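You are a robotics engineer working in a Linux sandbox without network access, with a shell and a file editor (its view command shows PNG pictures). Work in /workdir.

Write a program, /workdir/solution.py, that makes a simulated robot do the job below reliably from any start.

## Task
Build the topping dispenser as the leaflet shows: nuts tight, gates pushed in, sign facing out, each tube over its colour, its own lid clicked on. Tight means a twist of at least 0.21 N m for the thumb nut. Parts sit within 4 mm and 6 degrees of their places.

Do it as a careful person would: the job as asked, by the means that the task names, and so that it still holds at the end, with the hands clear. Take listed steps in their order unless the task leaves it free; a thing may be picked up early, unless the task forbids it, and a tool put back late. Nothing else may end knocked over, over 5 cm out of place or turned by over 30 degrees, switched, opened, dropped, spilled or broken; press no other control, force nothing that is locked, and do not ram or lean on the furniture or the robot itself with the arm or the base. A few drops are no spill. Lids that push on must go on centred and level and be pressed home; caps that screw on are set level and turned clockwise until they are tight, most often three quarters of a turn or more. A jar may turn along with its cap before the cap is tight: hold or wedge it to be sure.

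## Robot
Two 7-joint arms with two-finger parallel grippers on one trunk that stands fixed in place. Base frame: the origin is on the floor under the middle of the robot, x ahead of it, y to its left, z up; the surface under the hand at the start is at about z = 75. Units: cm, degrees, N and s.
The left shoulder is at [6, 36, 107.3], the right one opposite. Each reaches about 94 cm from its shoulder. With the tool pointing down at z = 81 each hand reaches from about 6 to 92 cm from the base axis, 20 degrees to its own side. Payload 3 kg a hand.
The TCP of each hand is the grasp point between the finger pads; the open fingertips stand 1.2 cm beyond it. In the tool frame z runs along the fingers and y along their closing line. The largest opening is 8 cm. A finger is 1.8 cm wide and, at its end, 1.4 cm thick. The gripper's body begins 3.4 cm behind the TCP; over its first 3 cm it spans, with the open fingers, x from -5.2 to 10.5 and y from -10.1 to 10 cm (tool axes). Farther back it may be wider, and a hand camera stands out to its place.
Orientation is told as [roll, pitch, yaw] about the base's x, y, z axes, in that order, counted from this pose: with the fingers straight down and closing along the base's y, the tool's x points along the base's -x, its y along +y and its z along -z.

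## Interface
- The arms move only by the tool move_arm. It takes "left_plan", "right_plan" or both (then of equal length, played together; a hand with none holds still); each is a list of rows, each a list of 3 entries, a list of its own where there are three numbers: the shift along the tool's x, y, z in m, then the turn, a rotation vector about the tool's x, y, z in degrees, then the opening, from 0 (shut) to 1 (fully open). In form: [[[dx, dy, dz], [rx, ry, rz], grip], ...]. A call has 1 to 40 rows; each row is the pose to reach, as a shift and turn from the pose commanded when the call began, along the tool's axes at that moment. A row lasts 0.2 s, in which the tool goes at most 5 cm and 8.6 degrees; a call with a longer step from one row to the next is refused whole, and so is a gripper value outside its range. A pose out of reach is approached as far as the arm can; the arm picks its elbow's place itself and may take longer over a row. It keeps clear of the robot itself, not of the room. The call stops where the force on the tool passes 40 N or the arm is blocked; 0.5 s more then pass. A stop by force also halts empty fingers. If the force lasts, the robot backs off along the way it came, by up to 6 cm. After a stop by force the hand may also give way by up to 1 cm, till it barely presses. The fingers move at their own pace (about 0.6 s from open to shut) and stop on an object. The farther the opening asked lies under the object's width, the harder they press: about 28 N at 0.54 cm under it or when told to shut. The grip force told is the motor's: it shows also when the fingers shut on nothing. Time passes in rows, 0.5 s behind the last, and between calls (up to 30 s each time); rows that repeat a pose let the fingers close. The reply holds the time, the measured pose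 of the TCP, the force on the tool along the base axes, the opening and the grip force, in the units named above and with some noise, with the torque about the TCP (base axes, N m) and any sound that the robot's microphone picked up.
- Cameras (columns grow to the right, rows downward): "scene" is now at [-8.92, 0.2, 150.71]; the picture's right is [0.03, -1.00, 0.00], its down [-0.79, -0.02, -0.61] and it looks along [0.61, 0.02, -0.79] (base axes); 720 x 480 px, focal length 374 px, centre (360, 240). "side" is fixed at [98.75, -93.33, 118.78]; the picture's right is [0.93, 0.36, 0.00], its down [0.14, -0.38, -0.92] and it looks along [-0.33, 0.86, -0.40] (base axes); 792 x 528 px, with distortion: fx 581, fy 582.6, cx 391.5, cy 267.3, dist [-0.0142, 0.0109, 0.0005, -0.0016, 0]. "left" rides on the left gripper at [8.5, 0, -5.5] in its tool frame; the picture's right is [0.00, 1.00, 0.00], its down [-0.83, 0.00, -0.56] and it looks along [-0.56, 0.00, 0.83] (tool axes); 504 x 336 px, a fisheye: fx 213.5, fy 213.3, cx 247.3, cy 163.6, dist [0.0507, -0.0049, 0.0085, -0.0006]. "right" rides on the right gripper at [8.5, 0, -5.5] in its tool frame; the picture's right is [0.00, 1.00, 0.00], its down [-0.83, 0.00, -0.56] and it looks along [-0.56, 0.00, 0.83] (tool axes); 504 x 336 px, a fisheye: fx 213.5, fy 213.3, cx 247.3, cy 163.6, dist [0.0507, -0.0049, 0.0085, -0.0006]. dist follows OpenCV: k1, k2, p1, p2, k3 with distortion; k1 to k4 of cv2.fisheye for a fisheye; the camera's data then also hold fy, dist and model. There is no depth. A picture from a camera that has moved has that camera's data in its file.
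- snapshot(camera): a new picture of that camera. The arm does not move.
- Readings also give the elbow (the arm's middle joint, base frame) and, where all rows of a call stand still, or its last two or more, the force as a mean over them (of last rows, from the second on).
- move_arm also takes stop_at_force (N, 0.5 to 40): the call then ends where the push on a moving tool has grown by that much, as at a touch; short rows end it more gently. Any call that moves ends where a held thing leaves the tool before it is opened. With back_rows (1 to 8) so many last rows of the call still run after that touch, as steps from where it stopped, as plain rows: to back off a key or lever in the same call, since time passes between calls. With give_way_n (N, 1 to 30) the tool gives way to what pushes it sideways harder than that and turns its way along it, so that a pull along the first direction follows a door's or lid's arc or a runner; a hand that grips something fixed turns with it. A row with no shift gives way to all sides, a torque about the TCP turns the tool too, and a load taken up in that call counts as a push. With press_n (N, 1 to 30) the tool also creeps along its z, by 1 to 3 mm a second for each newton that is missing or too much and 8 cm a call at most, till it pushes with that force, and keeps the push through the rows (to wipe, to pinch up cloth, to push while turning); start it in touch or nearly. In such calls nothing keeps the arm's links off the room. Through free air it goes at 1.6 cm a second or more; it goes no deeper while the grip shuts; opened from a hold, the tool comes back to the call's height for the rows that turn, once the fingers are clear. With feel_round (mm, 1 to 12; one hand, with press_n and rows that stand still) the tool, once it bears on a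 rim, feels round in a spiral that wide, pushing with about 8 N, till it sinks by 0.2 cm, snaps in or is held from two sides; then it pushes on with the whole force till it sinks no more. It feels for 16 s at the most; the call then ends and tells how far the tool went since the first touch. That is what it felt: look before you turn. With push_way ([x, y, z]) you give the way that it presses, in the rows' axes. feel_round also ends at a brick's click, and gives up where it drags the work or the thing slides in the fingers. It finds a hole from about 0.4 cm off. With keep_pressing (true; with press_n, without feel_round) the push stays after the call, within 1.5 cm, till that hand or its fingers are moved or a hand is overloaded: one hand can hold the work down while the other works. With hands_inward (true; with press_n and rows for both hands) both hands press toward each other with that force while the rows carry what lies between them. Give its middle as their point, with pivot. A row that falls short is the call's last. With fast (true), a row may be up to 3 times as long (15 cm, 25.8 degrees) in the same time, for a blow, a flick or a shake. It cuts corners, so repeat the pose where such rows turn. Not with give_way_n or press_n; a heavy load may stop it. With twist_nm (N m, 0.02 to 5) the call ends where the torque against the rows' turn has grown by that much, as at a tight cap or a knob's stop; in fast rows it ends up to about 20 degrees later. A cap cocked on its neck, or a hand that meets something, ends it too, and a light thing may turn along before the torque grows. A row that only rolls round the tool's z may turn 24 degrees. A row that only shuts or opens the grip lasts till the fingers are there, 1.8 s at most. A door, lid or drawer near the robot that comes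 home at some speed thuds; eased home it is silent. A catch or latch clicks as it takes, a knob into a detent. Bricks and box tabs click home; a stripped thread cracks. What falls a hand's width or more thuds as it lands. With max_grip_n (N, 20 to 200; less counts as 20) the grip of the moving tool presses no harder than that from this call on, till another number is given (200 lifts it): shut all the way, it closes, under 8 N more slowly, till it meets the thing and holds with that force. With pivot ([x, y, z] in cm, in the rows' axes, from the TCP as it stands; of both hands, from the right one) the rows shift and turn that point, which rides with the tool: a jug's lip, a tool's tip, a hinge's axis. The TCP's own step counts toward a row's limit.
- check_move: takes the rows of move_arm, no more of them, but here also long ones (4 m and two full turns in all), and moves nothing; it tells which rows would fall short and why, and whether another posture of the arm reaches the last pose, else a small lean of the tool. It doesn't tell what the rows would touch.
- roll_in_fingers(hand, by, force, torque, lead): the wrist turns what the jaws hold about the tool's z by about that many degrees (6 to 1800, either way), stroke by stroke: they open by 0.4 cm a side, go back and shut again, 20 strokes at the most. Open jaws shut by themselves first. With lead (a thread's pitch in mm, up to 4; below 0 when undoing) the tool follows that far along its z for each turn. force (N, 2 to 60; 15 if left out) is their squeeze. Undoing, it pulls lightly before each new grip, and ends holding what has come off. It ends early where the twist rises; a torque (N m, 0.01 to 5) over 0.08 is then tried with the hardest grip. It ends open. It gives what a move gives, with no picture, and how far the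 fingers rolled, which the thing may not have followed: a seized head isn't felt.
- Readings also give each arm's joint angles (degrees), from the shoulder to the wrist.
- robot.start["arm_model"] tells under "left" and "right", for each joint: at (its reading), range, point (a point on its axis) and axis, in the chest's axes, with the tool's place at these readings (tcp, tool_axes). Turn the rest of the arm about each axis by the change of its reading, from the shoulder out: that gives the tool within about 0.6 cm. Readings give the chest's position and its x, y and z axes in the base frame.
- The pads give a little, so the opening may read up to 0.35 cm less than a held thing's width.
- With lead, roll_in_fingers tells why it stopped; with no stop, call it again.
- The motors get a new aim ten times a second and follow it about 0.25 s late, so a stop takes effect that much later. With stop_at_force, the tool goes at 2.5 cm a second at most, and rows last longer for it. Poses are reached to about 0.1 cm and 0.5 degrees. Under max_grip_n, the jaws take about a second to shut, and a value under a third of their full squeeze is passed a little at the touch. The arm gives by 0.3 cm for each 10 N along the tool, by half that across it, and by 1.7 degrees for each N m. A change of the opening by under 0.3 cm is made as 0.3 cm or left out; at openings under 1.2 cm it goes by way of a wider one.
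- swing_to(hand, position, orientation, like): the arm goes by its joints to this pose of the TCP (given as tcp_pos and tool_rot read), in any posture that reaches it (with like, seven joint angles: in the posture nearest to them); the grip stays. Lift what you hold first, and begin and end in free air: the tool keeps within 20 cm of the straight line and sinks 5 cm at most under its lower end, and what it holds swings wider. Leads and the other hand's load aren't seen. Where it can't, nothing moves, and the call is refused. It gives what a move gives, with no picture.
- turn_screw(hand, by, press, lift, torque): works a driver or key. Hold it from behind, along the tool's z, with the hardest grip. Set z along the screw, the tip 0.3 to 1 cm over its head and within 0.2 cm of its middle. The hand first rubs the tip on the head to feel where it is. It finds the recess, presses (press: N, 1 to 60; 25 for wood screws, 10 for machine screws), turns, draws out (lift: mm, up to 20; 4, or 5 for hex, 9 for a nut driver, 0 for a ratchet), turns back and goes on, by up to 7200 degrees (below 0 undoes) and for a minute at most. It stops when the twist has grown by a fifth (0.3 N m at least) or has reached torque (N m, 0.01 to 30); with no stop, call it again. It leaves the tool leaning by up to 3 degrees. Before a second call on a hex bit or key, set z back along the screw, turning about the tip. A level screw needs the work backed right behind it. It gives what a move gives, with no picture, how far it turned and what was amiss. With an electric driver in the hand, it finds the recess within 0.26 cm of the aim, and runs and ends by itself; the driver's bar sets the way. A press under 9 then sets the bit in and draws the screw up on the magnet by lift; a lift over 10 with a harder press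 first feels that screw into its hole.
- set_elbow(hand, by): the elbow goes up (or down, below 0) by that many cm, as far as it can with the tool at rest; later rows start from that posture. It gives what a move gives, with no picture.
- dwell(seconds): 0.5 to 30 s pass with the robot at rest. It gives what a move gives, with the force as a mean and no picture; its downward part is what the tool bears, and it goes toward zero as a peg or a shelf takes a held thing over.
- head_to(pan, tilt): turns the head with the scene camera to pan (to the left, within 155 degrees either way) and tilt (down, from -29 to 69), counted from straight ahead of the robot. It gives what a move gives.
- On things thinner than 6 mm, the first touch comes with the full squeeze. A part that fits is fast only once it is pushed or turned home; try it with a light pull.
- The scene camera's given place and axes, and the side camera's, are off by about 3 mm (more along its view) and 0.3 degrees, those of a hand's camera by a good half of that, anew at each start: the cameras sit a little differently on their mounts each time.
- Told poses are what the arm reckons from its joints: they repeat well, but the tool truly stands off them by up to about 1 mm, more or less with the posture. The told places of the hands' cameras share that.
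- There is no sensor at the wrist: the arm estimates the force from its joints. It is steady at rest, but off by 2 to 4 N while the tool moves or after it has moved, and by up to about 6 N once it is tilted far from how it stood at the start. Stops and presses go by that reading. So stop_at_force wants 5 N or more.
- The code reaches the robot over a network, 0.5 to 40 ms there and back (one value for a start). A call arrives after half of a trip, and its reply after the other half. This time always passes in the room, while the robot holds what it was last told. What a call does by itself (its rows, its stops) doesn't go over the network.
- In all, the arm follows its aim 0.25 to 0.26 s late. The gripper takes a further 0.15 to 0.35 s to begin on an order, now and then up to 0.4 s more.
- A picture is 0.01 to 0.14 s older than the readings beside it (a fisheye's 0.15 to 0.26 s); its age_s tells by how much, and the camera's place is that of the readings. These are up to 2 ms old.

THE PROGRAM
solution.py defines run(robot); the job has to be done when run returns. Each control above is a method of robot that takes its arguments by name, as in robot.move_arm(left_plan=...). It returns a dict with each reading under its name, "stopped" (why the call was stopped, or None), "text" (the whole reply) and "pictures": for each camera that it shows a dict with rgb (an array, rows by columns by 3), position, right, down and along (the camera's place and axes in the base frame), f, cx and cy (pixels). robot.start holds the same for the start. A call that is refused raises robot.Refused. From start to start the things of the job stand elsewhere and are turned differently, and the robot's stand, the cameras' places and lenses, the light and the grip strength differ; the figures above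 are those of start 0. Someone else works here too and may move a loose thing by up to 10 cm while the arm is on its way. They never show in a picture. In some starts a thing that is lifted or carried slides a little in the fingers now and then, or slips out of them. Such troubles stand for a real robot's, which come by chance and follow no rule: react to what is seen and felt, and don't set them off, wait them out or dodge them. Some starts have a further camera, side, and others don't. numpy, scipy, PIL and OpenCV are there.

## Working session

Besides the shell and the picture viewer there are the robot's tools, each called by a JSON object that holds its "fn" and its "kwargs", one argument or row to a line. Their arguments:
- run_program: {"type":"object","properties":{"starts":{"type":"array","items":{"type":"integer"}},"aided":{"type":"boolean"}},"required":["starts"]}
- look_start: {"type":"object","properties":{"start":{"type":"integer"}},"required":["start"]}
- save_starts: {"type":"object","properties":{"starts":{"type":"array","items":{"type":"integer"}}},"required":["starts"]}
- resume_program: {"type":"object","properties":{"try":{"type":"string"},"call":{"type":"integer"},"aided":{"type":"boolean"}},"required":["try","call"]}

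Start 0 reads:
clock: 0.0
left_tcp_pos: [58.6, 18.63, 99.85]
left_tool_rot: [0.0, 0.0, 0.0]
left_contact_force: [0.0, 0.0, 0.0]
left_ft_torque: [0.0, 0.0, 0.0]
left_finger_gap: 8.01
left_grasp_force: 0.1
left_joint angles: [11.8, 5.8, 6.6, 122.5, -0.9, 51.7, 18.9]
left_elbow: [16.91, 32.82, 137.89]
right_tcp_pos: [58.85, -30.78, 102.2]
right_tool_rot: [0.0, 0.0, 0.1]
right_contact_force: [0.0, 0.0, 0.0]
right_ft_torque: [0.0, 0.0, 0.0]
right_finger_gap: 8.01
right_grasp_force: 0.1
right_joint angles: [4.8, 0.3, 0.8, 125.8, 0.0, 53.9, 5.6]
right_elbow: [14.4, -35.2, 138.91]
chest position: [-0.0, -0.01, 107.29]
chest axes: [[1.0, 0.0004, 0.0], [-0.0004, 1.0, 0.0], [0.0, 0.0, 1.0]]
head pan, tilt: [1.6, 52.3]
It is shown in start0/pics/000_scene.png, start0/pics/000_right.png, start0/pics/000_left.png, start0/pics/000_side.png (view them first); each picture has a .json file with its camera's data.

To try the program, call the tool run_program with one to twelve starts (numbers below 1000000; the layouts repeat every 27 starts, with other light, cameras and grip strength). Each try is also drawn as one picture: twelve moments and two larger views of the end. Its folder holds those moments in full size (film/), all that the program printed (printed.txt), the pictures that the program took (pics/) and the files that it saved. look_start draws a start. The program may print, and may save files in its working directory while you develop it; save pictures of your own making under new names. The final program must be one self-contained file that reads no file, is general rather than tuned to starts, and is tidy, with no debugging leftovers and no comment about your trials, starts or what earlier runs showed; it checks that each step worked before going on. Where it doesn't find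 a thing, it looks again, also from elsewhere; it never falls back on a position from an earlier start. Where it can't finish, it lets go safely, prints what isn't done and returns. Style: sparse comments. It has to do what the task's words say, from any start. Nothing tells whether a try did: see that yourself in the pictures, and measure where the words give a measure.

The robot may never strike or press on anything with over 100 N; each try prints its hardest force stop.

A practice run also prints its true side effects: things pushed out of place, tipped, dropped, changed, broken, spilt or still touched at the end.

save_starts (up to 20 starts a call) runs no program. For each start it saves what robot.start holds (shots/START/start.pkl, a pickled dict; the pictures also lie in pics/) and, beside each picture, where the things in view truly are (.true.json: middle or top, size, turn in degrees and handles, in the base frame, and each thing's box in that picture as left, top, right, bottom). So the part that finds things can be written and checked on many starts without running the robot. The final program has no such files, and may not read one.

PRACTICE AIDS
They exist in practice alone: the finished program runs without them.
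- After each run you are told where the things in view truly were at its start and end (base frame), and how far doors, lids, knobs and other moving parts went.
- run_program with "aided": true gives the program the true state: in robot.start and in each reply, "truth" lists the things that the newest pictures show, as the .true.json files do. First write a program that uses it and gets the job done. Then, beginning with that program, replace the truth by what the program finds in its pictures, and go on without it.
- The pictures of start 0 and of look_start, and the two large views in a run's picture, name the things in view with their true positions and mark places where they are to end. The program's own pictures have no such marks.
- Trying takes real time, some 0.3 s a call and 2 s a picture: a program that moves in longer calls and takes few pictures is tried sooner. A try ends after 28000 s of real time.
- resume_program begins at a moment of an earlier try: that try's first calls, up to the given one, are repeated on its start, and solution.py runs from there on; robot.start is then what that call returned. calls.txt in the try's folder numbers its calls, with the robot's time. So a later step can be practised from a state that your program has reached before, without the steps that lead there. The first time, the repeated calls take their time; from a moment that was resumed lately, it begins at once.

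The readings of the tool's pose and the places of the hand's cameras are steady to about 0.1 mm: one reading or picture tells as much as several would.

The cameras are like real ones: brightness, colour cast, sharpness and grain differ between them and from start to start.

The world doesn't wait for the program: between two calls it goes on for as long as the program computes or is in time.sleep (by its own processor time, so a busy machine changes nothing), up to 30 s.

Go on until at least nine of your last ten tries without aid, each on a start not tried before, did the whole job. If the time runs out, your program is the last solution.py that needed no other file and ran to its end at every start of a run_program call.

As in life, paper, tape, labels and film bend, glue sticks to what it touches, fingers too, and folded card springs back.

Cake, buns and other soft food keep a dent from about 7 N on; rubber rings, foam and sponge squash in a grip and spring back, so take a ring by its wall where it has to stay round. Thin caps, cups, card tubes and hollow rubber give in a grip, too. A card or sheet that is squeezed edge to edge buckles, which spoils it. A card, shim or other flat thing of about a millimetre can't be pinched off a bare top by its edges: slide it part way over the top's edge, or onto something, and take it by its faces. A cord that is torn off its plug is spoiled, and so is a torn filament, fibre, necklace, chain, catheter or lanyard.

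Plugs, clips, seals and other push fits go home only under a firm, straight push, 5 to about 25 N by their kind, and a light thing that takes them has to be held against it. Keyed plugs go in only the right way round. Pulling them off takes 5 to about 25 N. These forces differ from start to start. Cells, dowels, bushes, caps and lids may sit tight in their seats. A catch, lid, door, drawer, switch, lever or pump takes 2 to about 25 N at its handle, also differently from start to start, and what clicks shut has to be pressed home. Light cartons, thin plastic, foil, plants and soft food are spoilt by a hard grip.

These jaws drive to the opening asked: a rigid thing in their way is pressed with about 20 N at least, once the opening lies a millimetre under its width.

```bash
cd /workdir && ls -laR . | head -50 && cat start0/pics/*.json
```

```text
.:
total 16
drwxr-xr-x  4 agent agent 4096 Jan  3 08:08 .
drwxr-xr-x 22 root  root  4096 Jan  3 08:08 ..
drwxr-xr-x  2 agent agent 4096 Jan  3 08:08 pics
drwxr-xr-x  3 agent agent 4096 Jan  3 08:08 start0

./pics:
total 8
drwxr-xr-x 2 agent agent 4096 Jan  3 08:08 .
drwxr-xr-x 4 agent agent 4096 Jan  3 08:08 ..

./start0:
total 12
drwxr-xr-x 3 agent agent 4096 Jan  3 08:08 .
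drwxr-xr-x 4 agent agent 4096 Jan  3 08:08 ..
drwxr-xr-x 2 agent agent 4096 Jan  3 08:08 pics

./start0/pics:
total 1508
drwxr-xr-x 2 agent agent   4096 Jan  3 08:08 .
drwxr-xr-x 3 agent agent   4096 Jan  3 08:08 ..
-rw-r--r-- 1 agent agent    269 Jan  1  1970 000_left.json
-rw-r--r-- 1 agent agent 239352 Jan  1  1970 000_left.png
-rw-r--r-- 1 agent agent    271 Jan  1  1970 000_right.json
-rw-r--r-- 1 agent agent 250006 Jan  1  1970 000_right.png
-rw-r--r-- 1 agent agent    193 Jan  1  1970 000_scene.json
-rw-r--r-- 1 agent agent 486478 Jan  1  1970 000_scene.png
-rw-r--r-- 1 agent agent    275 Jan  1  1970 000_side.json
-rw-r--r-- 1 agent agent 534180 Jan  1  1970 000_side.png
{"position": [50.21, 18.59, 105.32], "right": [-0.0008, 1.0, 0.001], "down": [0.8271, 0.0002, 0.5621], "along": [0.5621, 0.0012, -0.8271], "f": 213.5, "cx": 247.3, "cy": 163.6, "fy": 213.3, "dist": [0.0507, -0.0049, 0.0085, -0.0006], "model": "fisheye", "age_s": 0.201}{"position": [50.32, -30.76, 107.65], "right": [-0.0015, 1.0, 0.0007], "down": [0.8264, 0.0009, 0.5631], "along": [0.5631, 0.0015, -0.8264], "f": 213.5, "cx": 247.3, "cy": 163.6, "fy": 213.3, "dist": [0.0507, -0.0049, 0.0085, -0.0006], "model": "fisheye", "age_s": 0.187}{"position": [-8.92, 0.2, 150.71], "right": [0.0275, -0.9996, 0.0], "down": [-0.7907, -0.0217, -0.6118], "along": [0.6115, 0.0168, -0.791], "f": 374.2, "cx": 360.0, "cy": 240.0, "age_s": 0.065}{"position": [98.75, -93.33, 118.78], "right": [0.9342, 0.3567, 0.0], "down": [0.1432, -0.3752, -0.9158], "along": [-0.3267, 0.8556, -0.4016], "f": 581.0, "cx": 391.5, "cy": 267.3, "fy": 582.6, "dist": [-0.0142, 0.0109, 0.0005, -0.0016, 0], "model": "radial", "age_s": 0.076}
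```

View /workdir/start0/pics/000_scene.png

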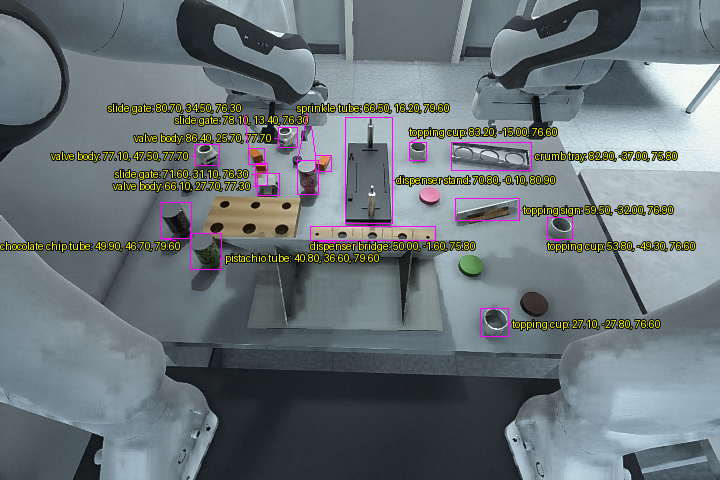

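View /workdir/start0/pics/000_right.png

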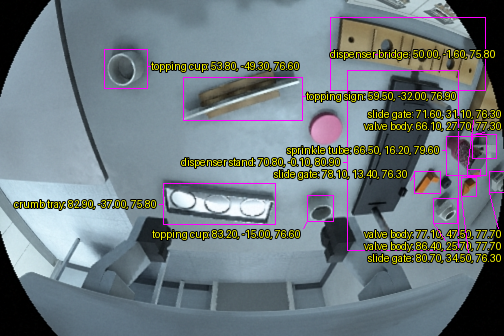

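View /workdir/start0/pics/000_left.png

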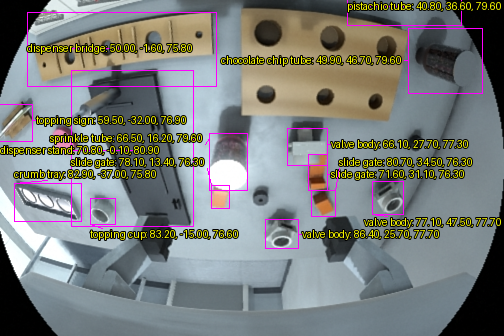

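View /workdir/start0/pics/000_side.png

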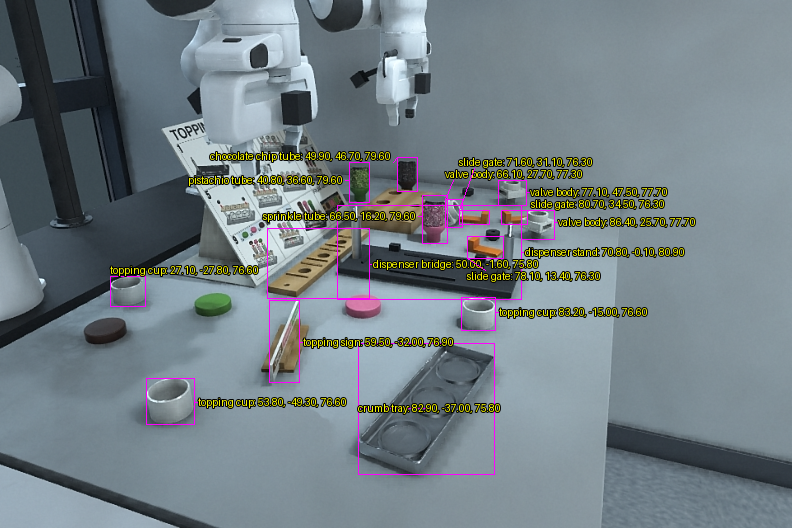

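{"fn": "save_starts", "kwargs": {
  "starts": [0,1,2,3,4,5,6,7,8,9,10,11,12,13,14,15,16,17,18,19]
}}

```text
shots/0: start.pkl, pics/000_scene.true.json, pics/000_right.true.json, pics/000_left.true.json, pics/000_side.true.json
shots/1: start.pkl, pics/000_scene.true.json, pics/000_right.true.json, pics/000_left.true.json, pics/000_side.true.json
shots/2: start.pkl, pics/000_scene.true.json, pics/000_right.true.json, pics/000_left.true.json, pics/000_side.true.json
shots/3: start.pkl, pics/000_scene.true.json, pics/000_right.true.json, pics/000_left.true.json, pics/000_side.true.json
shots/4: start.pkl, pics/000_scene.true.json, pics/000_right.true.json, pics/000_left.true.json, pics/000_side.true.json
shots/5: start.pkl, pics/000_scene.true.json, pics/000_right.true.json, pics/000_left.true.json, pics/000_side.true.json
shots/6: start.pkl, pics/000_scene.true.json, pics/000_right.true.json, pics/000_left.true.json, pics/000_side.true.json
shots/7: start.pkl, pics/000_scene.true.json, pics/000_right.true.json, pics/000_left.true.json, pics/000_side.true.json
shots/8: start.pkl, pics/000_scene.true.json, pics/000_right.true.json, pics/000_left.true.json, pics/000_side.true.json
shots/9: start.pkl, pics/000_scene.true.json, pics/000_right.true.json, pics/000_left.true.json, pics/000_side.true.json
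shots/10: start.pkl, pics/000_scene.true.json, pics/000_right.true.json, pics/000_left.true.json, pics/000_side.true.json
shots/11: start.pkl, pics/000_scene.true.json, pics/000_right.true.json, pics/000_left.true.json, pics/000_side.true.json
shots/12: start.pkl, pics/000_scene.true.json, pics/000_right.true.json, pics/000_left.true.json, pics/000_side.true.json
shots/13: start.pkl, pics/000_scene.true.json, pics/000_right.true.json, pics/000_left.true.json, pics/000_side.true.json
shots/14: start.pkl, pics/000_scene.true.json, pics/000_right.true.json, pics/000_left.true.json, pics/000_side.true.json
shots/15: start.pkl, pics/000_scene.true.json, pics/000_right.true.json, pics/000_left.true.json, pics/000_side.true.json
shots/16: start.pkl, pics/000_scene.true.json, pics/000_right.true.json, pics/000_left.true.json, pics/000_side.true.json
shots/17: start.pkl, pics/000_scene.true.json, pics/000_right.true.json, pics/000_left.true.json, pics/000_side.true.json
shots/18: start.pkl, pics/000_scene.true.json, pics/000_right.true.json, pics/000_left.true.json, pics/000_side.true.json
shots/19: start.pkl, pics/000_scene.true.json, pics/000_right.true.json, pics/000_left.true.json, pics/000_side.true.json
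```

```bash
cd /workdir && nproc && free -g && python3 -V && pip list 2>/dev/null | head -80; which gcc g++ clang
```

```text
2
               total        used        free      shared  buff/cache   available
Mem:               3           0           3           0           0           3
Swap:              0           0           0
Python 3.13.15which: no gcc in (/usr/local/sbin:/usr/local/bin:/usr/sbin:/usr/bin:/sbin:/bin)
which: no g++ in (/usr/local/sbin:/usr/local/bin:/usr/sbin:/usr/bin:/sbin:/bin)
which: no clang in (/usr/local/sbin:/usr/local/bin:/usr/sbin:/usr/bin:/sbin:/bin)
```

```bash
cd /workdir && python3 -c "
import numpy, scipy, cv2, PIL
print(numpy.__version__, scipy.__version__, cv2.__version__, PIL.__version__)
import pkgutil
print([m.name for m in pkgutil.iter_modules() if 'site-packages' in str(m.module_finder)])
"; ls shots/0 shots/0/pics; cat shots/0/pics/000_scene.true.json; echo; python3 -c "
import pickle
d=pickle.load(open('shots/0/start.pkl','rb'))
for k,v in d.items():
    if k=='pictures':
        for c,p in v.items(): print(c,{a:(b if a!='rgb' else b.shape) for a,b in p.items()})
    else: print(k,':',v)
"
```

```text
2.3.5 1.16.1 4.12.0 12.3.0
['OpenGL', 'PIL', 'absl', 'etils', 'fsspec', 'glfw', 'importlib_resources', 'mujoco', 'numpy', 'scipy', 'typing_extensions', 'zipp']
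shots/0:
pics
start.pkl

shots/0/pics:
000_left.json
000_left.png
000_left.true.json
000_right.json
000_right.png
000_right.true.json
000_scene.json
000_scene.png
000_scene.true.json
000_side.json
000_side.png
000_side.true.json
{"time_s": 0.0, "things": [{"name": "dispenser stand", "centre": [70.8, -0.1, 80.9], "size": [31.6, 12.2, 11.8], "yaw": -179.0, "tilt": 0, "foot_top_z": [75.0, 86.8], "box": [345, 117, 392, 223]}, {"name": "crumb tray", "centre": [82.9, -37.0, 75.8], "size": [23.2, 7.6, 1.7], "yaw": -98.0, "tilt": 0, "foot_top_z": [75.0, 76.7], "box": [451, 142, 531, 170]}, {"name": "dispenser bridge", "centre": [50.0, -1.6, 75.8], "size": [31.4, 5.6, 1.6], "yaw": 90.0, "tilt": 0, "foot_top_z": [75.0, 76.6], "box": [310, 226, 435, 240]}, {"name": "topping sign", "centre": [59.5, -32.0, 76.9], "size": [18.0, 0.4, 2.6], "yaw": 109.0, "tilt": 0, "foot_top_z": [75.6, 78.2], "box": [455, 198, 519, 220]}, {"name": "topping cup", "centre": [27.1, -27.8, 76.6], "size": [4.9, 4.9, 3.2], "yaw": -10.0, "tilt": 0, "foot_top_z": [75.0, 78.2], "box": [480, 308, 508, 336]}, {"name": "valve body", "centre": [66.1, 27.7, 77.3], "size": [4.8, 5.0, 5.5], "yaw": 3.0, "tilt": 57, "foot_top_z": [73.8, 80.8], "box": [257, 173, 279, 195]}, {"name": "slide gate", "centre": [71.6, 31.1, 76.3], "size": [2.8, 6.4, 2.6], "yaw": 95.0, "tilt": 0, "foot_top_z": [75.0, 77.6], "box": [255, 163, 267, 185]}, {"name": "chocolate chip tube", "centre": [49.9, 46.7, 79.6], "size": [5.0, 5.0, 9.2], "yaw": 102.0, "tilt": 0, "foot_top_z": [75.0, 84.2], "box": [160, 202, 191, 238]}, {"name": "topping cup", "centre": [53.8, -49.3, 76.6], "size": [4.9, 4.9, 3.2], "yaw": 108.0, "tilt": 0, "foot_top_z": [75.0, 78.2], "box": [547, 217, 572, 239]}, {"name": "valve body", "centre": [77.1, 47.5, 77.7], "size": [4.8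, 5.0, 5.5], "yaw": -47.0, "tilt": 0, "foot_top_z": [75.0, 80.5], "box": [195, 144, 219, 165]}, {"name": "slide gate", "centre": [78.1, 13.4, 76.3], "size": [2.8, 6.4, 2.6], "yaw": -102.0, "tilt": 0, "foot_top_z": [75.0, 77.6], "box": [315, 155, 331, 171]}, {"name": "sprinkle tube", "centre": [66.5, 16.2, 79.6], "size": [5.0, 5.0, 9.2], "yaw": -163.0, "tilt": 0, "foot_top_z": [75.0, 84.2], "box": [297, 160, 318, 194]}, {"name": "topping cup", "centre": [83.2, -15.0, 76.6], "size": [4.9, 4.9, 3.2], "yaw": -126.0, "tilt": 0, "foot_top_z": [75.0, 78.2], "box": [409, 142, 426, 160]}, {"name": "valve body", "centre": [86.4, 25.7, 77.7], "size": [4.8, 5.0, 5.5], "yaw": 61.0, "tilt": 0, "foot_top_z": [75.0, 80.5], "box": [278, 127, 297, 147]}, {"name": "slide gate", "centre": [80.7, 34.5, 76.3], "size": [2.8, 6.4, 2.6], "yaw": -59.0, "tilt": 0, "foot_top_z": [75.0, 77.6], "box": [248, 148, 264, 164]}, {"name": "pistachio tube", "centre": [40.8, 36.6, 79.6], "size": [5.0, 5.0, 9.2], "yaw": -9.0, "tilt": 0, "foot_top_z": [75.0, 84.2], "box": [190, 233, 221, 269]}]}
stopped : None
text : clock: 0.0
left_tcp_pos: [58.6, 18.63, 99.85]
left_tool_rot: [0.0, 0.0, 0.0]
left_contact_force: [0.0, 0.0, 0.0]
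left_ft_torque: [0.0, 0.0, 0.0]
left_finger_gap: 8.01
left_grasp_force: 0.1
left_joint angles: [11.8, 5.8, 6.6, 122.5, -0.9, 51.7, 18.9]
left_elbow: [16.91, 32.82, 137.89]
right_tcp_pos: [58.85, -30.78, 102.2]
right_tool_rot: [0.0, 0.0, 0.1]
right_contact_force: [0.0, 0.0, 0.0]
right_ft_torque: [0.0, 0.0, 0.0]
right_finger_gap: 8.01
right_grasp_force: 0.1
right_joint angles: [4.8, 0.3, 0.8, 125.8, 0.0, 53.9, 5.6]
right_elbow: [14.4, -35.2, 138.91]
chest position: [-0.0, -0.01, 107.29]
chest axes: [[1.0, 0.0004, 0.0], [-0.0004, 1.0, 0.0], [0.0, 0.0, 1.0]]
head pan, tilt: [1.6, 52.3]
clock : 0.0
left_tcp_pos : [58.6, 18.63, 99.85]
left_tool_rot : [0.0, 0.0, 0.0]
left_contact_force : [0.0, 0.0, 0.0]
left_ft_torque : [0.0, 0.0, 0.0]
left_finger_gap : 8.01
left_grasp_force : 0.1
left_joint angles : [11.8, 5.8, 6.6, 122.5, -0.9, 51.7, 18.9]
left_elbow : [16.91, 32.82, 137.89]
right_tcp_pos : [58.85, -30.78, 102.2]
right_tool_rot : [0.0, 0.0, 0.1]
right_contact_force : [0.0, 0.0, 0.0]
right_ft_torque : [0.0, 0.0, 0.0]
right_finger_gap : 8.01
right_grasp_force : 0.1
right_joint angles : [4.8, 0.3, 0.8, 125.8, 0.0, 53.9, 5.6]
right_elbow : [14.4, -35.2, 138.91]
chest position : [-0.0, -0.01, 107.29]
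chest axes : [[1.0, 0.0004, 0.0], [-0.0004, 1.0, 0.0], [0.0, 0.0, 1.0]]
head pan, tilt : [1.6, 52.3]
scene {'position': array([ -8.92,   0.2 , 150.71]), 'right': array([ 0.0275, -0.9996,  0.    ]), 'down': array([-0.7907, -0.0217, -0.6118]), 'along': array([ 0.6115,  0.0168, -0.791 ]), 'f': 374.2, 'cx': 360.0, 'cy': 240.0, 'age_s': 0.065, 'rgb': (480, 720, 3)}
right {'position': array([ 50.32, -30.76, 107.65]), 'right': array([-1.5e-03,  1.0e+00,  7.0e-04]), 'down': array([0.8264, 0.0009, 0.5631]), 'along': array([ 0.5631,  0.0015, -0.8264]), 'f': 213.5, 'cx': 247.3, 'cy': 163.6, 'fy': 213.3, 'dist': array([ 0.0507, -0.0049,  0.0085, -0.0006]), 'model': 'fisheye', 'age_s': 0.187, 'rgb': (336, 504, 3)}
left {'position': array([ 50.21,  18.59, 105.32]), 'right': array([-8.e-04,  1.e+00,  1.e-03]), 'down': array([8.271e-01, 2.000e-04, 5.621e-01]), 'along': array([ 0.5621,  0.0012, -0.8271]), 'f': 213.5, 'cx': 247.3, 'cy': 163.6, 'fy': 213.3, 'dist': array([ 0.0507, -0.0049,  0.0085, -0.0006]), 'model': 'fisheye', 'age_s': 0.201, 'rgb': (336, 504, 3)}
side {'position': array([ 98.75, -93.33, 118.78]), 'right': array([0.9342, 0.3567, 0.    ]), 'down': array([ 0.1432, -0.3752, -0.9158]), 'along': array([-0.3267,  0.8556, -0.4016]), 'f': 581.0, 'cx': 391.5, 'cy': 267.3, 'fy': 582.6, 'dist': array([-0.0142,  0.0109,  0.0005, -0.0016,  0.    ]), 'model': 'radial', 'age_s': 0.076, 'rgb': (528, 792, 3)}
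arm_model : {'left': {'at': [11.81, 5.81, 6.6, 122.55, -0.87, 51.73, 18.89], 'range': [[-164.0, 164.0], [-99.0, 99.0], [-164.0, 164.0], [6.0, 174.0], [-164.0, 164.0], [-33.0, 179.0], [-209.0, 119.0]], 'point': [[6.0, 36.0, 0.0], [6.0, 36.0, 0.0], [9.13, 35.34, 31.44], [16.92, 32.75, 30.61], [50.3, 21.45, 13.27], [50.3, 21.45, 13.27], [58.62, 18.61, 2.56]], 'axis': [[0.0, 0.0, -1.0], [0.2046, 0.9788, 0.0], [-0.0992, 0.0207, -0.9949], [0.3151, 0.949, -0.0116], [-0.7423, 0.2541, 0.6201], [0.3241, 0.946, 0.0003], [0.0008, -0.0006, 1.0]], 'slides': [False, False, False, False, False, False, False], 'tcp': [58.61, 18.61, -7.44], 'tool_axes': [[-1.0, 0.0003, 0.0008], [0.0003, 1.0, 0.0006], [-0.0008, 0.0006, -1.0]]}, 'right': {'at': [4.77, 0.28, 0.85, 125.81, 0.0, 53.9, 5.58], 'range': [[-164.0, 164.0], [-99.0, 99.0], [-164.0, 164.0], [6.0, 174.0], [-164.0, 164.0], [-33.0, 179.0], [-209.0, 119.0]], 'point': [[6.0, -36.0, 0.0], [6.0, -36.0, 0.0], [6.16, -35.99, 31.6], [14.37, -35.18, 31.56], [50.08, -31.67, 15.6], [50.08, -31.67, 15.6], [58.84, -30.81, 4.9]], 'axis': [[0.0, 0.0, 1.0], [-0.0831, 0.9965, 0.0], [0.0049, 0.0004, 1.0], [-0.0978, 0.9952, 0.0001], [0.8042, 0.0791, -0.5891], [-0.0978, 0.9952, 0.0001], [0.0001, 0.0001, -1.0]], 'slides': [False, False, False, False, False, False, False], 'tcp': [58.84, -30.81, -5.1], 'tool_axes': [[-1.0, -0.0005, -0.0001], [-0.0005, 1.0, 0.0001], [0.0001, 0.0001, -1.0]]}}
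```

{"fn": "save_starts", "kwargs": {
  "starts": [20,21,22,23,24,25,26,27,28,29,30,31,32,33,34,35,36,37,38,39]
}}

```text
shots/20: start.pkl, pics/000_scene.true.json, pics/000_right.true.json, pics/000_left.true.json, pics/000_side.true.json
shots/21: start.pkl, pics/000_scene.true.json, pics/000_right.true.json, pics/000_left.true.json, pics/000_side.true.json
shots/22: start.pkl, pics/000_scene.true.json, pics/000_right.true.json, pics/000_left.true.json, pics/000_side.true.json
shots/23: start.pkl, pics/000_scene.true.json, pics/000_right.true.json, pics/000_left.true.json, pics/000_side.true.json
shots/24: start.pkl, pics/000_scene.true.json, pics/000_right.true.json, pics/000_left.true.json, pics/000_side.true.json
shots/25: start.pkl, pics/000_scene.true.json, pics/000_right.true.json, pics/000_left.true.json, pics/000_side.true.json
shots/26: start.pkl, pics/000_scene.true.json, pics/000_right.true.json, pics/000_left.true.json, pics/000_side.true.json
shots/27: start.pkl, pics/000_scene.true.json, pics/000_right.true.json, pics/000_left.true.json, pics/000_side.true.json
shots/28: start.pkl, pics/000_scene.true.json, pics/000_right.true.json, pics/000_left.true.json, pics/000_side.true.json
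shots/29: start.pkl, pics/000_scene.true.json, pics/000_right.true.json, pics/000_left.true.json, pics/000_side.true.json
shots/30: start.pkl, pics/000_scene.true.json, pics/000_right.true.json, pics/000_left.true.json, pics/000_side.true.json
shots/31: start.pkl, pics/000_scene.true.json, pics/000_right.true.json, pics/000_left.true.json, pics/000_side.true.json
shots/32: start.pkl, pics/000_scene.true.json, pics/000_right.true.json, pics/000_left.true.json, pics/000_side.true.json
shots/33: start.pkl, pics/000_scene.true.json, pics/000_right.true.json, pics/000_left.true.json, pics/000_side.true.json
shots/34: start.pkl, pics/000_scene.true.json, pics/000_right.true.json, pics/000_left.true.json, pics/000_side.true.json
shots/35: start.pkl, pics/000_scene.true.json, pics/000_right.true.json, pics/000_left.true.json, pics/000_side.true.json
shots/36: start.pkl, pics/000_scene.true.json, pics/000_right.true.json, pics/000_left.true.json, pics/000_side.true.json
shots/37: start.pkl, pics/000_scene.true.json, pics/000_right.true.json, pics/000_left.true.json, pics/000_side.true.json
shots/38: start.pkl, pics/000_scene.true.json, pics/000_right.true.json, pics/000_left.true.json, pics/000_side.true.json
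shots/39: start.pkl, pics/000_scene.true.json, pics/000_right.true.json, pics/000_left.true.json, pics/000_side.true.json
```

```bash
cd /workdir && mkdir -p dev view && cat > dev/mont.py <<'E'
import sys, cv2, numpy as np
def mont(files, out, cols=2, scale=1.0, crop=None, label=True):
    ims=[]
    for f in files:
        im=cv2.imread(f) if isinstance(f,str) else f
        if crop: im=im[crop[1]:crop[3],crop[0]:crop[2]]
        im=cv2.resize(im,None,fx=scale,fy=scale,interpolation=cv2.INTER_CUBIC if scale>1 else cv2.INTER_AREA)
        if label and isinstance(f,str): cv2.putText(im,f[-32:],(3,12),0,0.4,(0,255,255),1)
        ims.append(im)
    h=max(i.shape[0] for i in ims); w=max(i.shape[1] for i in ims)
    rows=(len(ims)+cols-1)//cols
    M=np.zeros((rows*h,cols*w,3),np.uint8)
    for k,i in enumerate(ims): M[k//cols*h:k//cols*h+i.shape[0],k%cols*w:k%cols*w+i.shape[1]]=i
    cv2.imwrite(out,M)
if __name__=='__main__':
    import argparse
    a=argparse.ArgumentParser(); a.add_argument('out'); a.add_argument('files',nargs='+'); a.add_argument('-c',type=int,default=2); a.add_argument('-s',type=float,default=1); a.add_argument('--crop',type=lambda s:[int(x) for x in s.split(',')])
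    a=a.parse_args(); mont(a.files,a.out,a.c,a.s,a.crop)
E
python3 dev/mont.py view/a.png shots/0/pics/000_side.png -c 1 -s 3.5 --crop 140,100,580,400
python3 dev/mont.py view/b.png shots/{1,2,3,4,5,6}/pics/000_scene.png -c 2 -s 1.6 --crop 60,80,660,380
```

```text
(no output)
```

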